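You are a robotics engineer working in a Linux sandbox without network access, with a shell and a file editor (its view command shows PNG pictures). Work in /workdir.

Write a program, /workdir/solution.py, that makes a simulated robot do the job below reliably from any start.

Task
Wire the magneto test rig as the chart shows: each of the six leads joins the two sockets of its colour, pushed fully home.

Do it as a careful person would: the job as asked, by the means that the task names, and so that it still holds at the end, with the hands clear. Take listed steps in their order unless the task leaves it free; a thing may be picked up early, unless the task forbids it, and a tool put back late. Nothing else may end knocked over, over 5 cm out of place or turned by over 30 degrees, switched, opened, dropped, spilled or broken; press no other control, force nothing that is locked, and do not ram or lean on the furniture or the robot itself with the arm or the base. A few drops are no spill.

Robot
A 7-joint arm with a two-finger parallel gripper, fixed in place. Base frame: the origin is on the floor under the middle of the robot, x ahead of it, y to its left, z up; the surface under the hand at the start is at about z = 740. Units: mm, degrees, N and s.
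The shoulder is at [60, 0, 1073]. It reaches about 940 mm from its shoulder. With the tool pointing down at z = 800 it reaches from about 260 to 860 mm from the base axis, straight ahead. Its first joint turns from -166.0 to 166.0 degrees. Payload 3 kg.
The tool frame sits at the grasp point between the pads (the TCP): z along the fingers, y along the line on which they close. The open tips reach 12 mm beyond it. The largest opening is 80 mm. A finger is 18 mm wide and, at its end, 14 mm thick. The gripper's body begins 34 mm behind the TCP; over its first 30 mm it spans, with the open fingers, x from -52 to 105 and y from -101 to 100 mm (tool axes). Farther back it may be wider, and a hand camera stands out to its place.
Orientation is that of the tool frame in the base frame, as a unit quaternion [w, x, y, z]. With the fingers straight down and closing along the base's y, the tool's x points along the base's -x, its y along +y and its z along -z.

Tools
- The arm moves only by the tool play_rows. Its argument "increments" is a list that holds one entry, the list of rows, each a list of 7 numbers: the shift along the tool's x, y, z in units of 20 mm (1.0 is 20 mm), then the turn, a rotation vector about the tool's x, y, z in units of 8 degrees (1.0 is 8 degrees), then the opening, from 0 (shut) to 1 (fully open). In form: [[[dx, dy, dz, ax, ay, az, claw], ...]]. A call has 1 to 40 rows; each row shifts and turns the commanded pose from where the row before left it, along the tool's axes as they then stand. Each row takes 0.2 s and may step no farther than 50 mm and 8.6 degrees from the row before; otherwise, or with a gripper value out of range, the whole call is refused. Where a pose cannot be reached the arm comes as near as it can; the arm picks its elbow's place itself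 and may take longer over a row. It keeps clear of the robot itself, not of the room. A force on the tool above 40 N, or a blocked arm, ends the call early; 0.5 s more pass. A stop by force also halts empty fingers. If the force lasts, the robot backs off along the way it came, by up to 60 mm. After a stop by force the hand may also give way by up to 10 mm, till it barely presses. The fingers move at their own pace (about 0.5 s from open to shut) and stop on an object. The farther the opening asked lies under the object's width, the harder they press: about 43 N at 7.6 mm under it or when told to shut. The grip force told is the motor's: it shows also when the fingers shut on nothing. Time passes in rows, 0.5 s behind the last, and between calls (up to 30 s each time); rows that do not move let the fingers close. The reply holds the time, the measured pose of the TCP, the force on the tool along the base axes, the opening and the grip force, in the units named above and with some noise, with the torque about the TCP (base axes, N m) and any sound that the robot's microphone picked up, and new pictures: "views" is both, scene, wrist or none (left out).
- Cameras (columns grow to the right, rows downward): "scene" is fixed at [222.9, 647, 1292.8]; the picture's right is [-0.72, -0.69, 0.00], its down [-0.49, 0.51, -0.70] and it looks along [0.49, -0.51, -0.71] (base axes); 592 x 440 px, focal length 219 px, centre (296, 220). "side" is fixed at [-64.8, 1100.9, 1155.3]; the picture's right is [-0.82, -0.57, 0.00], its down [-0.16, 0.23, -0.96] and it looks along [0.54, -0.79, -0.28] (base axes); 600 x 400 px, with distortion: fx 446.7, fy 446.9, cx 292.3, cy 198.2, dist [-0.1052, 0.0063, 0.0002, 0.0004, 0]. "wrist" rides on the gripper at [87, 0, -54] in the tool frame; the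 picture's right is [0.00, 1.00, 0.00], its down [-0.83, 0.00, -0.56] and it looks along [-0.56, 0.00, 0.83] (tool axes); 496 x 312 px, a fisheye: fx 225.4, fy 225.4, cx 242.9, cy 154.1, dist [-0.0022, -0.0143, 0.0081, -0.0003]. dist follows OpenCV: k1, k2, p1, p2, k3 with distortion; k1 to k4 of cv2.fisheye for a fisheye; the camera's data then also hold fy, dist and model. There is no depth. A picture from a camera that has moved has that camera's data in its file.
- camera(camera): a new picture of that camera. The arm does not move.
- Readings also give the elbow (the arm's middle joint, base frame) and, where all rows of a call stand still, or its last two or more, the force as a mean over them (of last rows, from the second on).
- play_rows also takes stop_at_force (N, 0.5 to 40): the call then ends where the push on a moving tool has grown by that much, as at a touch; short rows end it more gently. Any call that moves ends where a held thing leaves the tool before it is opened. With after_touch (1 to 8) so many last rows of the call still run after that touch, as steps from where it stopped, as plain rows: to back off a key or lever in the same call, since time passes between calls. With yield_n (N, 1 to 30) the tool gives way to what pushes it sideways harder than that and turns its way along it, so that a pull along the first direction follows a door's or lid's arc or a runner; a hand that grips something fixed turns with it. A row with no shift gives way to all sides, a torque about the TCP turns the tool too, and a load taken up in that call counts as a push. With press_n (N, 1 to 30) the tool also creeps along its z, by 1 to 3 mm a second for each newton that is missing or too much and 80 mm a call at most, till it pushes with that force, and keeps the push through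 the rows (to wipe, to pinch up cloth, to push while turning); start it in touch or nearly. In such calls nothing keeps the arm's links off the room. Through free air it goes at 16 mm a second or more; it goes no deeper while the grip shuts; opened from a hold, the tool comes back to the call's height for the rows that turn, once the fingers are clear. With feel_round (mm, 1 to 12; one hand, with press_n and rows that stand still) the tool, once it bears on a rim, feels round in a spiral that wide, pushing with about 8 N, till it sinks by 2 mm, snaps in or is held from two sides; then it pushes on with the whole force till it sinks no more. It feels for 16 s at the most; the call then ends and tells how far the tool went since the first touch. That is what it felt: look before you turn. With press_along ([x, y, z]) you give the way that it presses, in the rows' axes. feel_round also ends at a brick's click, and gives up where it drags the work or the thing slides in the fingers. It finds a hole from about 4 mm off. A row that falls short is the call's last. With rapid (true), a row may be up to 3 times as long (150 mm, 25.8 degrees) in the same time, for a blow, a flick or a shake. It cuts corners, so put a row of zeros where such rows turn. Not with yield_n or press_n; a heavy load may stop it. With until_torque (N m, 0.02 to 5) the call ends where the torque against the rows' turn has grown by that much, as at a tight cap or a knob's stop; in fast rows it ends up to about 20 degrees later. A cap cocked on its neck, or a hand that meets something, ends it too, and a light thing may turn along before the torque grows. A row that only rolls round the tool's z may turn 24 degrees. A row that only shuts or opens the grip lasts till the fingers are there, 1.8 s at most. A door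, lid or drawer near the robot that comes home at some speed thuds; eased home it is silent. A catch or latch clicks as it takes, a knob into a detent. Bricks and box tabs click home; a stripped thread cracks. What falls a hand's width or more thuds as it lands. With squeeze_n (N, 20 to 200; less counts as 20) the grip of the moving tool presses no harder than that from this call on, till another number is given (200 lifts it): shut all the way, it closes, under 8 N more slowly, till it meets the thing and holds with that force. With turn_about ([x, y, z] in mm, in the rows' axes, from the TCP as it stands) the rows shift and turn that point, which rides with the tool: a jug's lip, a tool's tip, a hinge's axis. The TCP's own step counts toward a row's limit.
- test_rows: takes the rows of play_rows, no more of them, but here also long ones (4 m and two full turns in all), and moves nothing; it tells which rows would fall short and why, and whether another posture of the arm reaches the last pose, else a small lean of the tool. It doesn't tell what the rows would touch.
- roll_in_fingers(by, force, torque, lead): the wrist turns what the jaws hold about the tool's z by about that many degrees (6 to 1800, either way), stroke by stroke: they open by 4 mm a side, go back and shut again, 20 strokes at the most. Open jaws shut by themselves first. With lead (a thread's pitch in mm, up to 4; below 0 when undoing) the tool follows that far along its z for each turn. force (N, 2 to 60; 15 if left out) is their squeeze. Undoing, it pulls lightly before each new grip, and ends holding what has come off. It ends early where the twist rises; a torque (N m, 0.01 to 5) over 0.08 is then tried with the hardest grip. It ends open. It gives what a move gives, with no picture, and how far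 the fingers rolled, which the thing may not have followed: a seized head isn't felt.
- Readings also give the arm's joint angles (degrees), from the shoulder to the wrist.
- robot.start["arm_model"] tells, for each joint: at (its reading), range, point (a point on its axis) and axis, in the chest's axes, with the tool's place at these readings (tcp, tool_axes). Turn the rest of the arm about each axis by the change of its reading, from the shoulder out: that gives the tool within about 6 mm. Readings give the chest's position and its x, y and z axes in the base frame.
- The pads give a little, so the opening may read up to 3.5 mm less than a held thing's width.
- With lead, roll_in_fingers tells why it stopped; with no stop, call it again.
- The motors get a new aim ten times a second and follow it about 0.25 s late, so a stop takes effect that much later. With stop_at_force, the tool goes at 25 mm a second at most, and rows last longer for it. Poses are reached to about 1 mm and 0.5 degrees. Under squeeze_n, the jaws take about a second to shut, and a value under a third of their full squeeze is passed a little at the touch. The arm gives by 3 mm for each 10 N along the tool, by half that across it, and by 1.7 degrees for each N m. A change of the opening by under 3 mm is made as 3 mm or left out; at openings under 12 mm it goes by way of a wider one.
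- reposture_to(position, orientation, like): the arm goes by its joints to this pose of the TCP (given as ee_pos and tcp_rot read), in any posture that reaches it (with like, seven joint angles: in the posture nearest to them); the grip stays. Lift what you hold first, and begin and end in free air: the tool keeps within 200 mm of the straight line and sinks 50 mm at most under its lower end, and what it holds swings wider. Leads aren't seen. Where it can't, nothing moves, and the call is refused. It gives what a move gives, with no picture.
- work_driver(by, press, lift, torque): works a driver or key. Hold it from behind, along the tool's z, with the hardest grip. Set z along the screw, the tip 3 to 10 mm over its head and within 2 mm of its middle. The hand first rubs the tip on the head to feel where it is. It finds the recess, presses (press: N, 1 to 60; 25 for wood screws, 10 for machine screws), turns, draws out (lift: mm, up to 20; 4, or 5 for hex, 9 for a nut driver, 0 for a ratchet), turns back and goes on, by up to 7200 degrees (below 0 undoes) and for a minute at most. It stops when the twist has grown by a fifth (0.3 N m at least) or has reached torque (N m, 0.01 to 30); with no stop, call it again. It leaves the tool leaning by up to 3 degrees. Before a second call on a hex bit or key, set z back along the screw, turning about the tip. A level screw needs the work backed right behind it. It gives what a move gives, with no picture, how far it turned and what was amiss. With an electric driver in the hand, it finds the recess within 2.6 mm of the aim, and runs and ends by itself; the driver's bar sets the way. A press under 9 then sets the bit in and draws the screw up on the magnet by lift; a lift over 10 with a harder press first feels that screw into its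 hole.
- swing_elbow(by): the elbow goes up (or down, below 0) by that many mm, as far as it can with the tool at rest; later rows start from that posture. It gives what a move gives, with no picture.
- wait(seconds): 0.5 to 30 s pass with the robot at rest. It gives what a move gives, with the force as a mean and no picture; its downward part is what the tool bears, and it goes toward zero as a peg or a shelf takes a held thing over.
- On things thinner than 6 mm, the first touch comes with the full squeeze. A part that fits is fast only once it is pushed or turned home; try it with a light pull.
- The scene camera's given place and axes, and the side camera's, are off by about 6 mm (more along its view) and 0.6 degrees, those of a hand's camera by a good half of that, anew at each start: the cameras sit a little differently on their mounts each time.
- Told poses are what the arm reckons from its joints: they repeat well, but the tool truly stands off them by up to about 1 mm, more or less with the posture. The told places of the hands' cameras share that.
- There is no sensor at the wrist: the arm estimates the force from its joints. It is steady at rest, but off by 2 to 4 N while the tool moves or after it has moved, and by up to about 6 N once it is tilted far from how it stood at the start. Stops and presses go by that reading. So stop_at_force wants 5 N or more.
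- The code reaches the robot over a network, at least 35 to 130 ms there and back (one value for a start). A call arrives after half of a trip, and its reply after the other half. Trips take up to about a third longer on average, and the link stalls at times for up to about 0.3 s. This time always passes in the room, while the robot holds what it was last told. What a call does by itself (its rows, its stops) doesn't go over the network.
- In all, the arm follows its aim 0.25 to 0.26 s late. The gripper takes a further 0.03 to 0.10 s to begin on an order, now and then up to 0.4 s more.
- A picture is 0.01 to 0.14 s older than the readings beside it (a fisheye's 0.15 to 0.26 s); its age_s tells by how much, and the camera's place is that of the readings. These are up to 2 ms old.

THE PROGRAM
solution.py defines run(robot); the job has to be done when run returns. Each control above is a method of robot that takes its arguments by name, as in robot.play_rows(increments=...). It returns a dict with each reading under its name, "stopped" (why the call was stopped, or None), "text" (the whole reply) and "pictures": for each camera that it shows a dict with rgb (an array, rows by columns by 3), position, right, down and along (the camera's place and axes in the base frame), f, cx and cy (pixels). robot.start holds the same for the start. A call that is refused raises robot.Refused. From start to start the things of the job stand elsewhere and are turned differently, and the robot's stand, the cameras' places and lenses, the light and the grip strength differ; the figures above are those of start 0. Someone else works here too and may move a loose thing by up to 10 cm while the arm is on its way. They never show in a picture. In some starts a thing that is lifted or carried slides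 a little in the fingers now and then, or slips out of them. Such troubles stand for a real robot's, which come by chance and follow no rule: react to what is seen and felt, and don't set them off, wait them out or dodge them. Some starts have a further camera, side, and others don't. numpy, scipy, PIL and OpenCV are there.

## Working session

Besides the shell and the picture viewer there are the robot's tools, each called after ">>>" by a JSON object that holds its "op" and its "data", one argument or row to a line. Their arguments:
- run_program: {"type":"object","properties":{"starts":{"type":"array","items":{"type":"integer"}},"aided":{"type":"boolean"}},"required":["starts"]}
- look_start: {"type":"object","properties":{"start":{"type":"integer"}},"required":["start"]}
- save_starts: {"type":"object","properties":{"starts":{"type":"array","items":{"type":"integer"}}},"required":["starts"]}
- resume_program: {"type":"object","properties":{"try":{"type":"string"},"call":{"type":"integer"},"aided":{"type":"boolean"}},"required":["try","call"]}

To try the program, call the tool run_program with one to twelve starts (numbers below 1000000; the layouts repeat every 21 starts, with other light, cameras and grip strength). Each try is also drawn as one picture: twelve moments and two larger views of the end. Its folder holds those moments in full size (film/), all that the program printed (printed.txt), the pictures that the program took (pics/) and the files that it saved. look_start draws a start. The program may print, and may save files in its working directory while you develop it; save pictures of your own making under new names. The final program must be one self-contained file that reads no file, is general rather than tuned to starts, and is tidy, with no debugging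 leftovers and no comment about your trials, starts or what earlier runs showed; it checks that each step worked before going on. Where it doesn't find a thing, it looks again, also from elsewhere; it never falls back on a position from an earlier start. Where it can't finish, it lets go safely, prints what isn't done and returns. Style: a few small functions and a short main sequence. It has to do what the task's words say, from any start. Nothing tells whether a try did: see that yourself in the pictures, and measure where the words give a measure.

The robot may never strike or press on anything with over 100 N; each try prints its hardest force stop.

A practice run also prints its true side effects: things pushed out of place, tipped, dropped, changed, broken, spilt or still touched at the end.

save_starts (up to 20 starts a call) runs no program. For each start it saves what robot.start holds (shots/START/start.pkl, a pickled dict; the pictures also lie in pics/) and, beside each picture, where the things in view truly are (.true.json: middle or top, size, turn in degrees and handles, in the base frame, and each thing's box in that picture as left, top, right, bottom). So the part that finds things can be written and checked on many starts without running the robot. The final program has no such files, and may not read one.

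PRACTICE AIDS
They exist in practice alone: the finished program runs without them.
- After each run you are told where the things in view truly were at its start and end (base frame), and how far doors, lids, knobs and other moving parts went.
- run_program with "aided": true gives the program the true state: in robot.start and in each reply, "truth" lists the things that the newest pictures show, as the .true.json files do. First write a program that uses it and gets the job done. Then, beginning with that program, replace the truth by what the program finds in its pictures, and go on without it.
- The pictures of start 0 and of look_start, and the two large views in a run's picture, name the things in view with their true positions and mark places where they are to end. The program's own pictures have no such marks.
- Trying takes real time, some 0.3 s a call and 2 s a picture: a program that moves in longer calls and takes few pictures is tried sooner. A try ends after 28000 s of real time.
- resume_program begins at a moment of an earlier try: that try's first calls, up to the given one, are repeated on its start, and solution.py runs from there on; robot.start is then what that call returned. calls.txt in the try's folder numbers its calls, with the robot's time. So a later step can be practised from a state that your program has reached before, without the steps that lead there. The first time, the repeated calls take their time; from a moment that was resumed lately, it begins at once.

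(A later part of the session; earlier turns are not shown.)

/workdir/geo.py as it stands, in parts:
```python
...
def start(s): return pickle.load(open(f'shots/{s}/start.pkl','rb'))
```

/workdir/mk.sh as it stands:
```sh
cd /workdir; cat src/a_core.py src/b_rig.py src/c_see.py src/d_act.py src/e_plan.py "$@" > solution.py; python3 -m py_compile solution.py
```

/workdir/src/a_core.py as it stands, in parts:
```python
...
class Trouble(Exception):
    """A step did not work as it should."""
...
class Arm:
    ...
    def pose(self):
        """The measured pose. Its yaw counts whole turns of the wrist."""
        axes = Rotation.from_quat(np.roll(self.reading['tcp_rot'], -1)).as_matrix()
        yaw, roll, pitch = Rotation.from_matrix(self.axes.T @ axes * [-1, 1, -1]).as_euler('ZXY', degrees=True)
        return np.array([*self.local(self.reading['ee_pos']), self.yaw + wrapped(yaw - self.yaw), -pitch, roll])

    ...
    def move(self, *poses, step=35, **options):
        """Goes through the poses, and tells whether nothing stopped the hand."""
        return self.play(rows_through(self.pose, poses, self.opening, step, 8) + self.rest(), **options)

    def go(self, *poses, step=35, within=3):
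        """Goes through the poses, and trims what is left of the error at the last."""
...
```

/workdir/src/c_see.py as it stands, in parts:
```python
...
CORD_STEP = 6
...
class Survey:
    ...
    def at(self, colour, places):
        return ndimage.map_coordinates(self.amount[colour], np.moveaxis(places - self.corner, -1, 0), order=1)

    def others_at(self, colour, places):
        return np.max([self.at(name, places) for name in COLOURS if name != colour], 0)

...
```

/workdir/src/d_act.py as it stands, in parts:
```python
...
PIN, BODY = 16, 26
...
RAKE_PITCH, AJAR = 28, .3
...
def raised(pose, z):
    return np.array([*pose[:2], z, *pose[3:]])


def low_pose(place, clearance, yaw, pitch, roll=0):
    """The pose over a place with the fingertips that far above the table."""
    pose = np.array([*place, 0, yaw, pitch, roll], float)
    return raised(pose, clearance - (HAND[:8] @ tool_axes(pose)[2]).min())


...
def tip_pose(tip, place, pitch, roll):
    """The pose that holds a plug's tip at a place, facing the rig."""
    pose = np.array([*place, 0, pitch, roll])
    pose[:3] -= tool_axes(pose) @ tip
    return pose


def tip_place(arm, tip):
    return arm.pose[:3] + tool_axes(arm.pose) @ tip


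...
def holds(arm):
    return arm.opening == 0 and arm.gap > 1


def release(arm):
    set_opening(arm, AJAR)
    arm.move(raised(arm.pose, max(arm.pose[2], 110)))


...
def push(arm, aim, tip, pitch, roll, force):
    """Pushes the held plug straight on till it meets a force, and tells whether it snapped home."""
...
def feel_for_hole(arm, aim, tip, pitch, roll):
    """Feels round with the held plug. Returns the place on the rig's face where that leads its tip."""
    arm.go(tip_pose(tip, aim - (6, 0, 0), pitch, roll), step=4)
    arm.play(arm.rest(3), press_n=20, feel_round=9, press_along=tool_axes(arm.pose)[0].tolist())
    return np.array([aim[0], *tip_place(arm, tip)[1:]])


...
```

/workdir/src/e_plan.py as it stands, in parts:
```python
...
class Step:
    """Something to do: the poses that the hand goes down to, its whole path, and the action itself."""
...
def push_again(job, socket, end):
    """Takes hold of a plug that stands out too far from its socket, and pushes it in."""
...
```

```bash
cd /workdir && cat src/d_act.py
```

```text
# ---------------------------------------------------------------- handling the leads

PIN, BODY = 16, 26
SAFE_Z, LOOK_Z, HANG_Z = 165, 95, 375
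RAKE_PITCH, AJAR = 28, .3


@dataclass(eq=False)
class Grip:
    """A way to take a plug, by its body or by its cord offset behind it. Its pin then points to facing."""
    plug: Plug
    pose: np.ndarray
    facing: float
    offset: float
    clearance: float
    cluttered: bool
    cost: float


def hand_outline():
    """Points on the hand, its camera and the wrist, in tool axes, with the fingers a little open."""
    parts = [((-9, 9), (-28, 28), (12, -9)), ((-10, 10), (-40, 40), (-22,)),
             ((-20, 20), np.linspace(-101, 101, 19), (-34,)), ((-32, 32), np.linspace(-101, 101, 9), (-65, -110)),
             ((-52,), (-17, 0, 17), (-47, -82)), ((78, 99, 111), (-15, 15), (-52, -85)),
             ((-45, 0, 45), (-45, 0, 45), (-130, -170))]
    return np.array([point for part in parts for point in itertools.product(*part)], float)


HAND = hand_outline()


def hand_clear(pose, plugged):
    """Whether the hand keeps off the rig, the plugs in the given sockets and what lies beside the bench."""
    x, y, z = (pose[:3] + HAND @ tool_axes(pose).T).T
    hit = (np.abs(y) < 395) & ((x > -3) & (z < 81.5) | (x > 36) & (z < 156)) | (y < BENCH[2] - 15) & (z < 50)
    for socket in plugged:
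        hit |= (x > -45) & (np.abs(y - socket[1]) < 13) & (z < 55)
    return not hit.any()


def raised(pose, z):
    return np.array([*pose[:2], z, *pose[3:]])


def low_pose(place, clearance, yaw, pitch, roll=0):
    """The pose over a place with the fingertips that far above the table."""
    pose = np.array([*place, 0, yaw, pitch, roll], float)
    return raised(pose, clearance - (HAND[:8] @ tool_axes(pose)[2]).min())


def grip_pose(place, clearance, yaw, pitch, roll):
    """The pose that takes a plug lying at a place just behind the middle of its body."""
    pose = low_pose(place, clearance, yaw, pitch, roll)
    along = tool_axes(pose)[:, 2]
    pose[:2] += along[:2] * (pose[2] - PLUG_Z) / along[2] - 3 * heading(yaw)
    return pose


def tip_in_hand(pose, place):
    """The tip, in tool axes, of a plug that was taken at a pose while it lay at a place."""
    along = (place - pose[:2]) @ heading(pose[3]) + BODY / 2 + PIN
    return np.array([*along * heading(pose[3]), PLUG_Z - pose[2]]) @ tool_axes(pose) * (1, 0, 1)


def tip_pose(tip, place, pitch, roll):
    """The pose that holds a plug's tip at a place, facing the rig."""
    pose = np.array([*place, 0, pitch, roll])
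    pose[:3] -= tool_axes(pose) @ tip
    return pose


def tip_place(arm, tip):
    return arm.pose[:3] + tool_axes(arm.pose) @ tip


def way_over(arm, pose):
    """The poses that lead up, across and to a safe height over a pose."""
    return [raised(arm.pose, max(arm.pose[2], SAFE_Z)), raised(pose, max(pose[2], SAFE_Z))]


def set_opening(arm, opening):
    arm.opening = opening
    arm.play(arm.rest(3))


def holds(arm):
    return arm.opening == 0 and arm.gap > 1


def release(arm):
    set_opening(arm, AJAR)
    arm.move(raised(arm.pose, max(arm.pose[2], 110)))


def lower(arm, pose):
    """Goes down to a pose near the table, and tells whether nothing was in the way."""
    arm.go(raised(pose, pose[2] + 16), within=1.5)
    arm.move(pose, step=3, stop_at_force=9)
    return arm.pose[2] < pose[2] + 3


def withdraw(arm):
    """Takes the empty hand up and away from the rig, into an easy posture."""
    pose = raised(arm.pose, 220)
    spoke = pose[:2] - arm.shoulder
    pose[:2] = arm.shoulder + spoke * np.clip(np.linalg.norm(spoke), 350, 640) / np.linalg.norm(spoke)
    arm.opening = 1.0
    arm.move(raised(arm.pose, max(arm.pose[2], 120)), pose)
    if abs(arm.reading['joint angles'][2]) > 40:
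        arm.unwind(np.array([-140, np.clip(pose[1], -100, 150), 240, 0, 0, 0]))


def survey_bench(arm, shift):
    views = []
    withdraw(arm)
    for y in np.linspace(400, -400, 6) * (1 if arm.pose[1] > 0 else -1) + shift:
        poses = (np.array([x, y * share, 210, 0, -20, roll * np.sign(y)]) for x, share, roll in
                 ((-137, 1, 0), (-137, 1, 15), (-137, .85, 20), (-160, .7, 25), (-160, .55, 25)))
        pose = next((pose for pose in poses if arm.can_go(pose)), None)
        if pose is not None:
            arm.go(pose, within=6)
            views.append(arm.look())
    if not views:
        raise Trouble('the bench could not be looked over')
    withdraw(arm)
    return Survey(views)


def survey_round(view, place):
    x, y = place.astype(int)
    return Survey([view], (max(x - 60, BENCH[0]), min(x + 60, BENCH[1]), y - 60, y + 60))


def aim_at_plug(arm, grip):
    """Looks closely at a plug. Returns the pose that takes it and the place of its body."""
    view, plug = arm.look(), grip.plug
    survey = survey_round(view, plug.place)
    for seen in survey.plugs(plug.colour):
        turn = wrapped(2 * (seen.yaw - plug.yaw)) / 2
        if np.linalg.norm(seen.place - plug.place) < 15 and abs(turn) < 25:
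            yaw = arm.yaw + wrapped(2 * (seen.yaw - arm.yaw)) / 2
            edge = survey.far_edge(seen, yaw)
            edge += (view.place[:2] - edge) @ heading(yaw) * heading(yaw) * 6 / view.place[2]
            place = edge - BODY / 2 * heading(yaw)
            return grip_pose(place, grip.clearance, grip.pose[3] + np.clip(turn, -5, 5), *grip.pose[4:]), place
    raise Trouble(f'the {plug.colour} plug is no longer where it was')


def aim_at_cord(arm, grip):
    """Looks closely at a cord. Returns the pose that takes it and the place where it does."""
    along, across = np.meshgrid(np.arange(-8, 9, 2), np.arange(-22, 23))
    places = grip.pose[:2] + along[..., None] * heading(grip.pose[3]) + across[..., None] * heading(grip.pose[3] + 90)
    amount = survey_round(arm.look(), grip.pose[:2]).at(grip.plug.colour, places).mean(1)
    if amount.max() < .25:
        raise Trouble(f'the {grip.plug.colour} cord is no longer where it was')
    place = places[(amount * (60 - np.abs(across[:, 0]))).argmax()].mean(0)
    return np.array([*place, *grip.pose[2:]]), place


def caught_another(arm, colour):
    """Lifts the held plug, and tells whether a lead of another colour moves along with it."""
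    pose, masks = arm.pose, []
    for shift, z in ((0, 60), (20, 100)):
        arm.go(raised(pose, z) - (shift, 0, 0, 0, 0, 0), step=20)
        masks.append(strays(arm.look(), colour))
    return ndimage.binary_erosion(masks[0] & masks[1], iterations=2).sum() > 25


def pick(arm, grip):
    """Takes hold of a lead. For a plug's body, returns the place of the plug's tip in tool axes."""
    aim, least, most = (aim_at_cord, 1, 5) if grip.offset else (aim_at_plug, 9.5, 12.5)
    arm.go(*way_over(arm, grip.pose), raised(grip.pose, LOOK_Z))
    pose, place = aim(arm, grip)
    arm.opening = AJAR
    if not lower(arm, pose):
        raise Trouble(f'something lies beside the {grip.plug.colour} lead')
    set_opening(arm, 0.0)
    if not least < arm.gap < most:
        release(arm)
        raise Trouble(f'the {grip.plug.colour} lead was not gripped well')
    pose = arm.pose
    if grip.cluttered and not grip.offset and caught_another(arm, grip.plug.colour):
        set_down(arm, pose)
        raise Trouble(f'another lead came up with the {grip.plug.colour} plug')
    return tip_in_hand(pose, place)


def set_down(arm, pose):
    """Puts what the hand holds on the table and lets go."""
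    lower(arm, raised(pose, pose[2] + 1.5))
    release(arm)


def push(arm, aim, tip, pitch, roll, force):
    """Pushes the held plug straight on till it meets a force, and tells whether it snapped home."""
    arm.move(tip_pose(tip, aim + (PIN + 17, 0, 0), pitch, roll), step=2.5, stop_at_force=force)
    snapped = 'snap' in str(arm.reading.get('heard'))
    if not arm.reading['stopped']:
        arm.move(arm.pose - (8, 0, 0, 0, 0, 0), step=4)
    return snapped


def feel_for_hole(arm, aim, tip, pitch, roll):
    """Feels round with the held plug. Returns the place on the rig's face where that leads its tip."""
    arm.go(tip_pose(tip, aim - (6, 0, 0), pitch, roll), step=4)
    arm.play(arm.rest(3), press_n=20, feel_round=9, press_along=tool_axes(arm.pose)[0].tolist())
    return np.array([aim[0], *tip_place(arm, tip)[1:]])


def push_home(arm, socket, tip, pitch, roll):
    """Pushes the held plug into a socket and lets go. If it will not go home, draws it back."""
    aim = socket.place
    arm.go(tip_pose(tip, aim - (7, 0, 0), pitch, roll), within=.8)
    for force in (30, 38, 38, 38):
        snapped = push(arm, aim, tip, pitch, roll, force)
        depth = tip_place(arm, tip)[0] - aim[0]
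        if snapped or depth > PIN + 3 or not holds(arm):
            break
        if depth < 5:
            aim = feel_for_hole(arm, aim, tip, pitch, roll)
    if not snapped and abs(depth - PIN) > 3:
        arm.move(arm.pose - (40, 0, 0, 0, 0, 0), step=5)
        raise Trouble(f'the {socket.colour} plug did not go home')
    socket.filled = True
    release(arm)


def look_at_socket(arm, socket):
    """A view from behind of the plug in a socket."""
    y = socket.place[1]
    side = np.sign(y - arm.shoulder[1])
    poses = (np.array([-55, y - side * back, 130, 0, 10, side * roll])
             for back, roll in ((0, 0), (25, 10), (50, 20), (80, 25)))
    pose = next((pose for pose in poses if arm.can_go(pose)), None)
    if pose is None:
        raise Trouble(f'a {socket.colour} socket could not be looked at')
    arm.opening = 1.0
    arm.go(pose)
    return arm.look()


def rake(arm, start, end):
    """Draws a cord away from the rig with the shut fingers."""
    arm.opening = 0.0
    arm.go(*way_over(arm, start))
    if not lower(arm, start):
        raise Trouble('something lies behind the cord')
    arm.go(raised(end, arm.pose[2] + bool(arm.reading['stopped'])), step=10)
    arm.go(arm.pose + (10, 0, 12, 0, 0, 0), raised(end, SAFE_Z))


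def let_go(arm):
    """Puts down what the hand holds, away from the rig, and lifts the hand."""
    if holds(arm):
        pose = arm.pose
        pose[0] = np.clip(pose[0], -220, -100)
        arm.move(raised(pose, max(pose[2], 70)), raised(pose, 40), step=20)
        arm.move(low_pose(pose[:2], 3, *pose[3:]), step=3, stop_at_force=9)
    release(arm)
```

```bash
cd /workdir && cat src/e_plan.py; cat src/z_log.py
```

```text
# ---------------------------------------------------------------- choosing what to do

LEAD_SPAN, CORD_REACH = 310, 295


@dataclass(eq=False)
class Lead:
    """A lead that is not yet wired: its loose plugs, its empty sockets, and where it leaves a filled one."""
    colour: str
    plugs: list
    sockets: list
    anchor: np.ndarray


@dataclass(eq=False)
class Step:
    """Something to do: the poses that the hand goes down to, its whole path, and the action itself."""
    cost: float
    stops: list
    path: list
    act: callable


class Job:
    """The sockets, what the last survey showed, and how often each kind of step has been tried."""

    def __init__(self, arm, sockets):
        self.arm, self.sockets = arm, sockets
        self.survey, self.leads = None, []
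        self.tries = Counter()
        self.chance = np.random.default_rng(0)

    def plugged(self):
        return [socket.place for socket in self.sockets if socket.filled]

    def pair(self, colour):
        return [socket for socket in self.sockets if socket.colour == colour]

    def other_plugs(self, colour):
        return [plug for lead in self.leads if lead.colour != colour for plug in lead.plugs]


def push_again(job, socket, end):
    """Takes hold of a plug that stands out too far from its socket, and pushes it in."""
    arm, others = job.arm, [place for place in job.plugged() if place is not socket.place]
    for roll, pitch in itertools.product(socket_rolls(arm, socket), (10, 20)):
        tip = tip_in_hand(grip_pose(np.zeros(2), 1.5, 0, pitch, 0), np.zeros(2))
        pose, home = (tip_pose(tip, socket.place + (x, 0, 0), pitch, roll) for x in (BODY + PIN - min(end, 38), PIN))
        if hand_clear(home, others) and arm.can_go(*way_over(arm, pose), pose, home + (8, 0, 0, 0, 0, 0)):
            arm.opening = AJAR
            arm.go(*way_over(arm, pose))
            if lower(arm, pose):
                set_opening(arm, 0.0)
            if holds(arm):
                push(arm, socket.place, tip, pitch, roll, 38)
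            release(arm)
            return


def check_socket(job, socket):
    """Looks whether a socket holds its plug, and sees that the plug is fully home."""
    for tries_left in (2, 1, 0):
        end = plug_end(look_at_socket(job.arm, socket), socket.place)
        socket.filled = end is not None
        socket.home = socket.filled and end < BODY + 2.5
        if socket.home or not socket.filled or not tries_left:
            return
        push_again(job, socket, end)


def miscounted(job, colour):
    """Whether the plugs of a colour on the bench do not match its empty sockets."""
    plugs, empty = job.survey.plugs(colour), sum(not socket.filled for socket in job.pair(colour))
    return not sum(plug.score > .78 and plug.place[0] < -35 for plug in plugs) <= empty <= len(plugs)


def take_stock(job):
    """Finds the leads that are not yet wired, looking again where plugs are missing or left over."""
    job.survey, job.leads = survey_bench(job.arm, 0), []
    doubtful = [socket for socket in job.sockets if miscounted(job, socket.colour)]
    for socket in doubtful:
        check_socket(job, socket)
    if doubtful:
        job.survey = survey_bench(job.arm, job.chance.choice([-60, 60]))
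    for colour in COLOURS:
        empty = [socket for socket in job.pair(colour) if not socket.filled]
        anchor = next((socket.place - (38, 0, 0) for socket in job.pair(colour) if socket.filled), None)
        if empty:
            root = np.array([-150, 0]) if anchor is None else anchor
            plugs = job.survey.plugs(colour)[:len(empty)] or job.survey.cord_end(colour, root)
            for plug in plugs:
                plug.cord = job.survey.cord(plug)
            job.leads.append(Lead(colour, plugs, empty, anchor))


def strain(arm, place, yaw):
    """Grows as a pose nears the limits of the arm's reach and of its wrist."""
    spoke = place[:2] - arm.shoulder
    radius, turn = np.linalg.norm(spoke), yaw - bearing(spoke)
    return max(0, 320 - radius, radius - 720) / 4 + max(0, -100 - turn, turn - 190) / 2


def clutter(job, colour, spot, radius):
    """Grows with the cords and plugs of other colours that lie round a spot."""
    around = np.mgrid[-radius:radius + 1:3, -radius:radius + 1:3].reshape(2, -1).T
    share = np.average(job.survey.others_at(colour, spot + around), weights=(1.01 * radius - np.hypot(*around.T)).clip(0))
    return 200 * share + sum(max(0, radius + 25 - np.linalg.norm(plug.place - spot)) / 2
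                             for plug in job.other_plugs(colour))


def under_fingers(job, plug, place, yaw):
    """How much of cords, and of other plugs, lies where the fingers come down and close."""
    along, across = (grid.ravel() for grid in np.mgrid[-13:10:2, -27:28:2])
    places = place + np.outer(along, heading(yaw)) + np.outer(across, heading(yaw + 90))
    cords = np.maximum(job.survey.others_at(plug.colour, places), job.survey.at(plug.colour, places) * (abs(across) > 10))
    plugs = sum(((np.abs((places - other.place) @ heading(other.yaw) - 2) < 22)
                 & (np.abs((places - other.place) @ heading(other.yaw + 90)) < 6)).sum()
                for lead in job.leads for other in lead.plugs if other is not plug)
    return (cords > .35).sum(), plugs


def hand_poses(arm, place, facing, clearance, plugged):
    """The poses, as (cost, pose), in which the hand can take something that lies along facing."""
    for yaw, pitch in itertools.product(facing + 180 * np.arange(-2, 4), (10, 0, 20, 28, -15)):
        effort = strain(arm, place, yaw)
        for roll in (0, -5 * np.sign(heading(yaw)[1])) if effort < 40 else ():
            pose = grip_pose(place, clearance, yaw, pitch, roll)
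            if all(hand_clear(raised(pose, z), plugged) for z in (pose[2], LOOK_Z)):
                shallowness = max(0, clearance + abs(pitch) / 6 + abs(roll) / 3 - 5)
                yield effort + abs(pitch - 10) / 4 + 8 * shallowness, pose
                break


def plug_grips(job, lead):
    """The ways to take one of a lead's plugs by its body, the best first."""
    found = []
    for plug, skew in itertools.product(lead.plugs, (0, 13, -13)):
        cords, plugs = under_fingers(job, plug, plug.place, plug.yaw + skew)
        clearance = 1.5 if cords < 3 else 4.5
        if plug.score and plugs < 3:
            found += [Grip(plug, pose, plug.yaw + skew, 0, clearance, cords > 0, cost + abs(skew) / 2 + min(cords, 30))
                      for cost, pose in hand_poses(job.arm, plug.place, plug.yaw + skew, clearance, job.plugged())]
    return sorted((grip for grip in found if grip.cost < 75), key=lambda grip: grip.cost)


def cord_grips(job, lead):
    """The ways to take a lead by its cord near one of its plugs, the best first."""
    found = []
    for plug, index in itertools.product(lead.plugs, range(7, 26, 2)):
        place, facing = plug.cord[index], bearing(plug.cord[index - 2] - plug.cord[index + 2])
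        cords, plugs = under_fingers(job, plug, place, facing)
        if job.survey.at(lead.colour, plug.cord[index - 1:index + 2]).min() > .3 and not plugs:
            found += [Grip(plug, pose, facing, index * CORD_STEP, .3, cords > 0, cost + 3 * cords + index)
                      for cost, pose in sorted(hand_poses(job.arm, place, facing, .3, job.plugged()),
                                               key=lambda pair: pair[0])[:3]]
    return sorted(found, key=lambda grip: grip.cost)


def socket_rolls(arm, socket):
    """The leans of the hand that may be needed to reach a socket."""
    spoke = socket.place[:2] - arm.shoulder
    return np.sign(spoke[1]) * np.array([0, 6, 12, 16, 20] if np.linalg.norm(spoke) > 740 else [0])


def slants(job, lead, socket):
    """The lines along which a loose lead can be laid out before a socket, as (cost, slant), the best first.

    They put the second plug down in the open, best on the side of the second socket.
    """
    side, found = np.sign(np.mean([own.place[1] for own in lead.sockets]) - socket.place[1]), []
    for slant in (-52, -58, -64, -70, -76, 52, 58, 64, 70, 76):
        spot = socket.place[:2] - 303 * heading(slant - 14 * np.sign(slant))
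        found.append((strain(job.arm, spot, 45 + bearing(spot - job.arm.shoulder)) + clutter(job, lead.colour, spot, 50)
                      + abs(abs(slant) - 60) / 3 + 40 * (slant * side > 0) + max(0, abs(spot[1]) - 420), slant))
    return sorted(found)


def carry(lead, grip, goal, slant):
    """The poses that bring a gripped plug over a goal with its cord lifted off the other leads."""
    lifted, arrival = raised(grip.pose, 100), raised(goal, 80)
    if lead.anchor is not None:
        top = (lifted + arrival) / 2
        top[:3] = -115, (top[1] + lead.anchor[1]) / 2, 215
        return [lifted, top, raised(arrival, 110) - (40, 0, 0, 0, 0, 0), arrival]
    middle = np.minimum(np.mean([plug.place for plug in lead.plugs], 0), (-150, 300))
    touch_down = goal[:2] - LEAD_SPAN * heading(slant) + 60 * heading(slant / 2)
    laying = [np.array([*touch_down + run * heading(slant), z, slant / 2, goal[4], 0])
              for run, z in ((0, HANG_Z), (10, 300), (110, 235), (195, 145))]
    return [lifted, np.array([*middle, HANG_Z, (grip.pose[3] + slant / 2) / 2, goal[4], 0]), *laying, arrival]


def wire(job, grip, way, socket, roll):
    tip = pick(job.arm, grip)
    job.arm.go(*way, step=25)
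    push_home(job.arm, socket, tip, grip.pose[4], roll)
    check_socket(job, socket)


def wirings(job, lead):
    """The steps that take one of a lead's plugs to a socket."""
    grips = [grip for grip in plug_grips(job, lead) if abs(wrapped(grip.pose[3] - grip.facing)) < 90 and grip.pose[4] >= 0]
    for socket in lead.sockets:
        lines = slants(job, lead, socket)[:4] if lead.anchor is None else [(0, 0)]
        for grip, roll in itertools.product(grips[:16], socket_rolls(job.arm, socket)):
            tip = tip_in_hand(grip.pose, grip.plug.place)
            goal, home = (tip_pose(tip, socket.place + (x, 0, 0), grip.pose[4], roll) for x in (-15, PIN + 8))
            if hand_clear(home - (8, 0, 0, 0, 0, 0), job.plugged()):
                for cost, slant in lines:
                    way = carry(lead, grip, goal, slant)
                    yield Step(grip.cost + abs(roll) / 2 + cost, [grip.pose, home], [grip.pose, *way, goal, home],
                               functools.partial(wire, job, grip, way, socket, roll))


def open_spots(job, lead, plug):
    """Where a plug can be laid down, as (cost, spot, the way its pin then points), the best first."""
    ends = [other.place for other in lead.plugs if other is not plug] if lead.anchor is None else [lead.anchor[:2]]
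    root, found = ends[0] if ends else plug.cord[-1], []
    for spot in np.mgrid[-240:-149:30, -420:421:30].reshape(2, -1).T:
        outward, azimuth = spot - root, bearing(spot - job.arm.shoulder)
        if 160 < np.linalg.norm(outward) < 330:
            cost = (clutter(job, lead.colour, spot, 36) + np.linalg.norm(spot - plug.place) / 8
                    + 40 * (outward[1] * (plug.cord[20] - root)[1] < 0) + 2 * strain(job.arm, spot, azimuth))
            found += [(cost + abs(bend) / 4, spot, facing) for bend in (0, 25, 50)
                      for facing in [bearing(outward) - bend * np.sign(outward[1])] if -85 < facing - azimuth < 170]
    return sorted(found, key=lambda entry: entry[0])


def shift(arm, grip, way):
    pick(arm, grip)
    arm.go(*way[:-1], step=20)
    set_down(arm, way[-1])


def shiftings(job, lead):
    """The steps that lay one of a lead's plugs down in the open."""
    spots = {plug: open_spots(job, lead, plug) for plug in lead.plugs}
    for grip in plug_grips(job, lead)[:6] + cord_grips(job, lead)[:15]:
        for cost, spot, facing in spots[grip.plug][:60]:
            goal = np.array([*spot - grip.offset * heading(facing), *grip.pose[2:]])
            goal[3] += wrapped(facing - grip.facing)
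            height, lead_in = max(100, .8 * grip.offset), max(0, grip.offset / 2 - 30) * heading(facing)
            way = [raised(grip.pose, height), raised(goal, height) + (*lead_in, 0, 0, 0, 0), raised(goal, 40), goal]
            slack = lead.anchor is None or all(np.linalg.norm(pose[:3] - lead.anchor) < CORD_REACH - grip.offset
                                               for pose in way[1:])
            if slack and strain(job.arm, goal, goal[3]) < 25 and hand_clear(goal, job.plugged()):
                yield Step(grip.cost + cost, [grip.pose, goal], [grip.pose, *way], functools.partial(shift, job.arm, grip, way))


def rakings(job, lead):
    """The steps that rake a lead out from the rig near one of its plugs."""
    for plug, index in itertools.product(lead.plugs, range(5, 22)):
        x, y = plug.cord[index]
        edge = plug.cord[max(index - 3, 0):index + 4, 0].max()
        start = low_pose((min(edge + 14, -17.5), y), 1.2, 0, RAKE_PITCH)
        end = low_pose((min(x - 60, -160), y), 1.2, 0, RAKE_PITCH)
        foot = start[:2] + np.mgrid[-5:6:2, -15:16:3].reshape(2, -1).T
        swept = sum(max(0, 55 - np.linalg.norm(other.place - (at, (y + plug.place[1]) / 2)))
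                    for other in job.other_plugs(lead.colour) for at in (-60, -100, -140))
        cost = (abs(index * CORD_STEP - 55) / 3 + 4 * max(0, edge + 12 - start[0]) + strain(job.arm, plug.place, 0)
                + sum(job.survey.at(colour, foot).sum() for colour in COLOURS) + swept / 5)
        if x > -170 and hand_clear(start, job.plugged()):
            yield Step(cost / 4, [start, end], [start, end], functools.partial(rake, job.arm, start, end))


def is_penned(job, lead, plugged):
    """Whether a lead lies too near the rig, with plugs in the given sockets, for a good grip."""
    return not any(cost < 25 for plug in lead.plugs
                   for cost, _ in hand_poses(job.arm, plug.place, plug.yaw, 1.5, plugged))


def precedence(job, lead):
    """What each kind of step adds to its cost for a lead.

    A lead is finished once begun. Then come those that the others would pen in, and then the topmost.
    """
    if lead.anchor is not None:
        return {wirings: 0, shiftings: 100, rakings: 280}
    if is_penned(job, lead, job.plugged()):
        return {rakings: 300, wirings: 380, shiftings: 400}
    if is_penned(job, lead, [socket.place for socket in job.sockets if socket.colour != lead.colour]):
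        return {wirings: 380, rakings: 470, shiftings: 500}
    cord = np.concatenate([plug.cord for plug in lead.plugs])
    covered = CORD_STEP * (job.survey.others_at(lead.colour, cord) - job.survey.at(lead.colour, cord)).clip(0).sum()
    return {wirings: 500 + min(2 * covered, 20) - cord[:, 0].mean() / 8, shiftings: 600, rakings: 750}


def next_step(job):
    """Does the cheapest step that is within reach. Steps that were tried in vain grow dearer."""
    arm, steps, out_of_reach = job.arm, [], Counter()
    for lead in (lead for lead in job.leads if lead.plugs):
        for kind, base in precedence(job, lead).items():
            key = lead.colour, len(lead.sockets), kind
            steps += [(base + step.cost + job.tries[key] * job.chance.uniform(70, 90), key, step) for step in kind(job, lead)]
    reachable = functools.cache(lambda pose: arm.can_go(*way_over(arm, np.array(pose)), pose))
    for _, key, step in sorted(steps, key=lambda entry: entry[0]):
        if out_of_reach[key] < 12 and all(reachable(tuple(pose.round())) for pose in step.stops):
            if arm.can_go(*way_over(arm, step.path[0]), *step.path):
                job.tries[key] += 1
                return step.act()
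            out_of_reach[key] += 1
    raise Trouble('no lead can be got at')


def check_all(job):
    """Looks at every socket once more, and tells whether all plugs are home."""
    for socket in sorted(job.sockets, key=lambda socket: socket.place[1] * -np.sign(job.arm.pose[1])):
        check_socket(job, socket)
    return all(socket.home for socket in job.sockets)


def run(robot):
    arm = Arm(robot)
    try:
        face_rig(arm)
        job = Job(arm, measure_sockets(arm))
    except Trouble as trouble:
        print(f'No lead is wired: {trouble}.')
        return
    for _ in range(36):
        try:
            if len(job.plugged()) < len(job.sockets):
                take_stock(job)
                next_step(job)
            elif check_all(job):
                break
        except (Trouble, robot.Refused) as trouble:
            print(f'Trying again: {trouble}.')
            let_go(arm)
    withdraw(arm)
    missing = [colour for colour in COLOURS if not all(socket.home for socket in job.pair(colour))]
    print(f"Not wired: {', '.join(missing)}." if missing else 'All six leads are wired.')


import pickle as _pk
_LOG=[]; _OUT=open('trace.txt','w')
def _say(*a): print(*a,file=_OUT,flush=True)
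_N=[0]
def _f(v): return '['+' '.join(f'{x:.0f}' for x in v)+']'
def _wrap(name,before=None,after=None,owner=None):
    g=getattr(owner,name) if owner else globals()[name]
    def h(*a,**k):
        if before: before(*a,**k)
        try: r=g(*a,**k)
        except Trouble as t:
            if not getattr(t,'said',0): _say('  !!',name,t); t.said=1
            raise
        if after: after(r,*a,**k)
        return r
    if owner: setattr(owner,name,h)
    else: globals()[name]=h
_ARM=[]
def _keep(tag,**k): _LOG.append(dict(tag=tag,**k))
_VIEWS=[]
_wrap('look',after=lambda r,a:_VIEWS.append((r.picture,r.place,r.axes,a.pose)),owner=Arm)
def _cg(r,a,*p): _N[0]+=1
_wrap('can_go',after=_cg,owner=Arm)
def _played(r,a,rows,**k):
    h=a.reading.get('heard')
    if h or not r or 'press_n' in k:
        st=str(a.reading['stopped']); st='stop' if 'as was ask' in st else 'LIMIT'+st[st.index(' at '):][:8] if 'passed its' in st else st[:40]
        _say('    ',_f(a.pose),h or '','|',st,'gap',a.gap,'F',_f(a.reading['contact_force']))
_wrap('play',after=_played,owner=Arm)
_SV=[]
def _surveyed(r,a,s): _SV[:]=[v for v in _VIEWS[_SV0[0]:]]
_SV0=[0]
_wrap('survey_bench',before=lambda a,s:_SV0.__setitem__(0,len(_VIEWS)),after=_surveyed)
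def _looked(r,job):
    n=len([l for l in _LOG if l['tag']=='survey'])
    _keep('survey',views=list(_SV),filled=[s.filled for s in job.sockets],pose=job.arm.pose,clock=job.arm.reading['clock'])
    _say(f"S{n} t={job.arm.reading['clock']:.0f} n={_N[0]}",' '.join(l.colour[0]+''.join(f'({p.place[0]:.0f},{p.place[1]:.0f},{p.yaw:.0f})'+('?' if p.score<.75 else '') for p in l.plugs) for l in job.leads)); _N[0]=0
_wrap('take_stock',after=_looked)
def _cal(r,a):
    _keep('cal',S=[(s.colour,s.place) for s in r],origin=a.origin,axes=a.axes,mount=a.mount,views=list(_VIEWS)); _say('cal',a.origin.round(1),a.mount.round(2),len(_VIEWS),'views')
_wrap('measure_sockets',after=_cal)
_wrap('pick',before=lambda a,g:_say('  pick',g.plug.colour,_f(g.pose),'clr',g.clearance,f'off {g.offset} cost {g.cost:.0f}'),
      after=lambda r,a,g:_keep('held',colour=g.plug.colour,tip=r,gap=a.gap))
_wrap('aim_at_plug',after=lambda r,a,g:_keep('close',views=_VIEWS[-1:],r=r))
_wrap('aim_at_cord',after=lambda r,a,g:_keep('close',views=_VIEWS[-1:],r=r))
_wrap('wire',before=lambda j,g,w,s,r:_say(f'  wire {s.colour} {s.place[1]:.0f} roll {r}'+(f' slant {2*w[2][3]:.0f}' if len(w)>5 else '')))
_wrap('shift',before=lambda a,g,w:_say('  shift to',_f(w[-1])))
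_wrap('push_home')
_wrap('rake',before=lambda a,s,e:_say('  rake',_f(s),_f(e)))
_wrap('next_step')
_g=Arm.go
def _go(a,*p,**k):
    try: _g(a,*p,**k)
    except Trouble as t:
        _say('  !! go',t,_f(p[-1]),'at',_f(a.pose),'q',_f(a.reading['joint angles'])); t.said=1; raise
Arm.go=_go
_wrap('plug_end',after=lambda r,v,s:(print(f'    end {s[1]:.0f}:',r,file=_OUT,end='\n' if r is None or r>26.5 else '',flush=True),_keep('end',socket=s,r=r,views=_VIEWS[-1:])))
_wrap('caught_another',after=lambda r,a,c:(r and _say('    caught',r),_keep('caught',colour=c,r=r,views=_VIEWS[-2:])))
_wrap('unwind',after=lambda r,a,p:(abs(a.reading['joint angles'][2])>40 or a.reading['stopped']) and _say('  unwound to',_f(a.reading['joint angles']),a.reading['stopped']),owner=Arm)
_wrap('push_again',before=lambda j,s,e:_say('  push_again',_f(s.place),e))
_wrap('check_all',after=lambda r,j:_say('\ncheck_all',r,round(j.arm.reading['clock'])))
_run=run
def run(robot):
    try: _run(robot)
    finally: _pk.dump(_LOG,open('log.pkl','wb'))
```

```bash
cd /workdir && rm -rf src_v2 && cp -r src src_v2 && python3 - <<'EOF'
import re
def sub(path, old, new):
    s = open(path).read()
    assert s.count(old) == 1, (path, old, s.count(old))
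    open(path, 'w').write(s.replace(old, new))

sub('src/d_act.py', '''    arm.move(tip_pose(tip, aim + (PIN + 17, 0, 0), pitch, roll), step=2.5, stop_at_force=force)
''', '''    way = (tip_pose(tip, place, pitch, roll) for place in (tip_place(arm, tip), aim + (PIN + 17, 0, 0)))
    arm.move(*way, step=2.5, stop_at_force=force)
''')
sub('src/d_act.py', '''    """Pushes the held plug into a socket and lets go. If it will not go home, draws it back."""
    aim = socket.place
    arm.go(tip_pose(tip, aim - (7, 0, 0), pitch, roll), within=.8)
    for force in (30, 38, 38, 38):
        snapped = push(arm, aim, tip, pitch, roll, force)
        depth = tip_place(arm, tip)[0] - aim[0]
        if snapped or depth > PIN + 3 or not holds(arm):
            break
        if depth < 5:
            aim = feel_for_hole(arm, aim, tip, pitch, roll)
    if not snapped and abs(depth - PIN) > 3:
        arm.move(arm.pose - (40, 0, 0, 0, 0, 0), step=5)
        raise Trouble(f'the {socket.colour} plug did not go home')
    socket.filled = True
    release(arm)
''', '''    """Pushes the held plug into a socket, nodding it if it binds, and lets go. Tells whether it snapped home.

    A plug that will not go in is drawn back.
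    """
    aim = socket.place
    arm.go(tip_pose(tip, aim - (7, 0, 0), pitch, roll), within=.8)
    for force, nod in ((30, 0), (38, 5), (38, 10), (38, -4)):
        snapped = push(arm, aim, tip, max(pitch - nod, 0), roll, force)
        depth = tip_place(arm, tip)[0] - aim[0]
        if snapped or depth > PIN - 1 or not holds(arm):
            break
        if depth < 5:
            feel_for_hole(arm, aim, tip, pitch, roll)
        aim = np.array([aim[0], *tip_place(arm, tip)[1:]])
    if not snapped and abs(depth - PIN) > 4:
        arm.move(arm.pose - (40, 0, 0, 0, 0, 0), step=5)
        raise Trouble(f'the {socket.colour} plug did not go in')
    socket.filled = True
    release(arm)
    return snapped
''')
sub('src/d_act.py', '''    """Feels round with the held plug. Returns the place on the rig's face where that leads its tip."""
''', '''    """Feels round a place on the rig's face with the held plug till its tip sinks in."""
''')
sub('src/d_act.py', '''    return np.array([aim[0], *tip_place(arm, tip)[1:]])


def push_home''', '''

def push_home''')
sub('src/e_plan.py', '''    push_home(job.arm, socket, tip, grip.pose[4], roll)
''', '''    if not push_home(job.arm, socket, tip, grip.pose[4], roll):
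        push_again(job, socket, BODY + 2)
''')
sub('src/e_plan.py', '''def slants(job, lead, socket):
    """The lines along which a loose lead can be laid out before a socket, as (cost, slant), the best first.

    They put the second plug down in the open, best on the side of the second socket.
    """
''', '''def burden(job, lead, plug):
    """Grows with the cords that lie on top of a lead, the more the nearer they lie to the given plug."""
    cord = np.concatenate([plug.cord] + [other.cord[::-1] for other in lead.plugs if other is not plug])
    covered = (job.survey.others_at(lead.colour, cord) - job.survey.at(lead.colour, cord)).clip(0)
    return min(40, 3 * CORD_STEP * covered @ (1 - np.arange(len(cord)) * CORD_STEP / 400))


def slants(job, lead, socket):
    """The lines along which a loose lead can be laid out before a socket, as (cost, slant), the best first.

    They put the second plug down in the open, best on the side of the second socket, and the farther
    from the table's edge the likelier it is that another lead is dragged along.
    """
    best = 60 + min(burden(job, lead, plug) for plug in lead.plugs) / 4
''')
sub('src/e_plan.py', "abs(abs(slant) - 60) / 3", "abs(abs(slant) - best) / 3")
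sub('src/e_plan.py', '''    for socket in lead.sockets:
        lines =''', '''    burdens = {plug: burden(job, lead, plug) for plug in lead.plugs}
    for socket in lead.sockets:
        lines =''')
sub('src/e_plan.py', '''                    yield Step(grip.cost + abs(roll) / 2 + cost, [grip.pose, home], [grip.pose, *way, goal, home],
                               functools.partial(wire, job, grip, way, socket, roll))
''', '''                    yield Step(grip.cost + burdens[grip.plug] + abs(roll) / 2 + cost, [grip.pose, home],
                               [grip.pose, *way, goal, home], functools.partial(wire, job, grip, way, socket, roll))
''')
sub('src/e_plan.py', '''    cord = np.concatenate([plug.cord for plug in lead.plugs])
    covered = CORD_STEP * (job.survey.others_at(lead.colour, cord) - job.survey.at(lead.colour, cord)).clip(0).sum()
    return {wirings: 500 + min(2 * covered, 20) - cord[:, 0].mean() / 8, shiftings: 600, rakings: 750}
''', '''    return {wirings: 500 - np.mean([plug.cord[:, 0] for plug in lead.plugs]) / 8, shiftings: 620, rakings: 770}
''')
sub('src/e_plan.py', "Then come those that the others would pen in, and then the topmost.", "Then come those that the others would pen in, and then the nearest to the rig.")
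sub('src/e_plan.py', "end = low_pose((min(x - 60, -160), y), 1.2, 0, RAKE_PITCH)", "end = low_pose((min(x - 60, -160), y), 1.2, 0, 10)")
EOF
grep -n "def rake" -A10 src/d_act.py; cat t_plan.py; cat tq.sh; cat dev.py | head -60
```

```text
247:def rake(arm, start, end):
248-    """Draws a cord away from the rig with the shut fingers."""
249-    arm.opening = 0.0
250-    arm.go(*way_over(arm, start))
251-    if not lower(arm, start):
252-        raise Trouble('something lies behind the cord')
253-    arm.go(raised(end, arm.pose[2] + bool(arm.reading['stopped'])), step=10)
254-    arm.go(arm.pose + (10, 0, 12, 0, 0, 0), raised(end, SAFE_Z))
255-
256-
257-def let_go(arm):
# offline: what the planner would do on a logged survey (all poses taken as reachable)
from dev import *
import time
exec(load('a_core b_rig c_see d_act e_plan'))
def setup(d,i,filled=None):
    LL=pickle.load(open(f'runs/{d}/log.pkl','rb')); c=LL[0]; l=[l for l in LL if l['tag']=='survey'][i]
    S=c['S']; F=l['filled']
    if isinstance(S,dict): F=[f for k in S for f in F[k]]; S=[(k,p) for k in S for p in S[k]]
    socks=[Socket(k,p,f or any(abs(p[1]-y)<5 for y in filled or [])) for (k,p),f in zip(S,F)]
    class R: start={'ee_pos':[500,0,1000],'tcp_rot':[0,0,1,0]}
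    arm=Arm(R); arm.origin,arm.axes=c['origin'],c['axes']
    job=Job(arm,socks); sv=Survey([View(*v[:3]) for v in l['views']])
    globals()['survey_bench']=lambda a,s:sv; globals()['check_socket']=lambda j,s:print('check',s.colour)
    take_stock(job); return job
f=lambda v:np.round(v).astype(int).tolist()
if __name__=='__main__':
    job=setup(sys.argv[1],int(sys.argv[2]),[float(a) for a in sys.argv[3:]]); t=time.time()
    for lead in job.leads:
        if not lead.plugs: print(lead.colour,'no plugs'); continue
        for kind,base in precedence(job,lead).items():
            st=sorted(kind(job,lead),key=lambda s:s.cost)
            if base<520 or not os.environ.get('Q'): print(lead.colour,kind.__name__,round(base),len(st),st and (round(st[0].cost),f(st[0].stops[0]),f(st[0].stops[1])))
    print(time.time()-t)
# only the unusual lines of a trace
for r in "$@"; do echo "== $r"; sed -e 's/    end -\?[0-9]*: 2[0-6]\.[0-9]*//g' runs/$r/trace.txt | awk '/^S[0-9]/{s=$1; if ($0 ~ /\?/) q=q" "s; next} /^  wire/{w=$0; next} /^  pick/{p=$0; if ($0 !~ /off 0/) print s,p; next} /snap \| stop/{next} /^cal/{print;next} /^ *$/{next} {if (w!="") {print s,w,p; w=""}; print s,$0} END{print "low score:",q}' | cut -c1-170; done
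import pickle,sys,json,glob,os
from tile import tile
def load(parts='a_core b_rig'):
    return ''.join(open(f'/workdir/src/{p}.py').read() for p in parts.split())
def picfile(f):
    import cv2,numpy as np
    d=json.load(open(f[:-4]+'.json')); d['rgb']=cv2.imread(f)[...,::-1].copy(); return d
def draw(c,plugs=(),cords=(),scale=1.5,text=''):
    import cv2,numpy as np
    im=cv2.resize((c.ratio*110).clip(0,255).astype(np.uint8)[::-1,::-1,::-1],None,fx=scale,fy=scale)
    H,W=c.ratio.shape[:2]
    px=lambda p:(int((W-.5-(p[1]-c.corner[1]))*scale),int((H-.5-(p[0]-c.corner[0]))*scale))
    for k in cords:
        for p in k[::3]: cv2.circle(im,px(p),1,(255,255,0),-1)
    for p in plugs:
        h=np.array([np.cos(np.radians(p.yaw)),np.sin(np.radians(p.yaw))])
        cv2.line(im,px(p.place),px(p.place+30*h),(255,0,255)); cv2.circle(im,px(p.place),2,(0,0,0),-1)
        cv2.putText(im,f'{p.score:.2f}',px(p.place+(10,10)),0,.4,(255,255,0))
    cv2.putText(im,text,(4,14),0,.5,(0,255,255))
    return im
```

```bash
cd /workdir && python3 - <<'EOF'
def sub(path, old, new):
    s = open(path).read()
    assert s.count(old) == 1, (path, old, s.count(old))
    open(path, 'w').write(s.replace(old, new))
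sub('src/d_act.py', "    arm.go(raised(end, arm.pose[2] + bool(arm.reading['stopped'])), step=10)\n", "    arm.go(raised(end, end[2] + arm.pose[2] - start[2] + bool(arm.reading['stopped'])), step=10)\n")
EOF
sh mk.sh src/z_log.py && for i in 0 2 4 6; do echo "-- $i"; Q=1 python3 t_plan.py 016_start0 $i; done
```

```text
-- 0
orange rakings 300 34 (0, [-37, 151, 16, 0, 28, 0], [-160, 151, 15, 0, 10, 0])
orange wirings 380 0 []
orange shiftings 400 0 []
blue wirings 515 72 (6, [-162, 296, 15, 108, 10, 0], [-10, 26, 54, 0, 10, 0])
white wirings 520 128 (22, [-119, -348, 15, -72, 10, 0], [-10, -345, 54, 0, 10, 0])
1.1163110733032227
-- 2
orange wirings 515 424 (47, [-149, 101, 16, -67, 0, 0], [-8, 345, 56, 0, 0, 0])
yellow wirings 0 12 (5, [-193, -243, 15, -96, 10, 0], [-10, -200, 54, 0, 10, 0])
yellow shiftings 100 561 (52, [-193, -253, 15, 84, 10, 0], [-180, -270, 15, 110, 10, 0])
yellow rakings 280 7 (4, [-148, -162, 16, 0, 28, 0], [-228, -162, 15, 0, 10, 0])
blue wirings 519 88 (13, [-95, 2, 15, -40, 10, 0], [-10, 26, 54, 0, 10, 0])
white wirings 520 128 (43, [-119, -348, 15, -72, 10, 0], [-10, -345, 54, 0, 10, 0])
1.2807590961456299
-- 4
orange wirings 514 424 (40, [-144, 97, 16, 259, 0, 0], [-8, 345, 56, 0, 0, 0])
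blue wirings 0 9 (28, [-135, 268, 18, 84, 10, 0], [-10, 200, 57, 0, 10, 0])
blue shiftings 100 626 (27, [-134, 270, 16, 84, 0, 0], [-150, 270, 16, 115, 0, 0])
blue rakings 280 17 (4, [-133, 179, 16, 0, 28, 0], [-211, 179, 15, 0, 10, 0])
white wirings 520 128 (25, [-119, -348, 15, -72, 10, 0], [-10, -345, 54, 0, 10, 0])
1.0620932579040527
-- 6
red wirings 0 12 (0, [-264, 245, 15, 132, 10, 0], [-10, 148, 54, 0, 10, 0])
red shiftings 100 932 (4, [-264, 245, 15, 132, 10, 0], [-240, 240, 15, 141, 10, 0])
red rakings 280 0 []
orange wirings 514 496 (37, [-145, 99, 17, 272, 10, 5], [-10, 345, 57, 0, 10, 0])
white wirings 520 128 (26, [-119, -349, 15, -72, 10, 0], [-10, -345, 54, 0, 10, 0])
0.870307207107544
```

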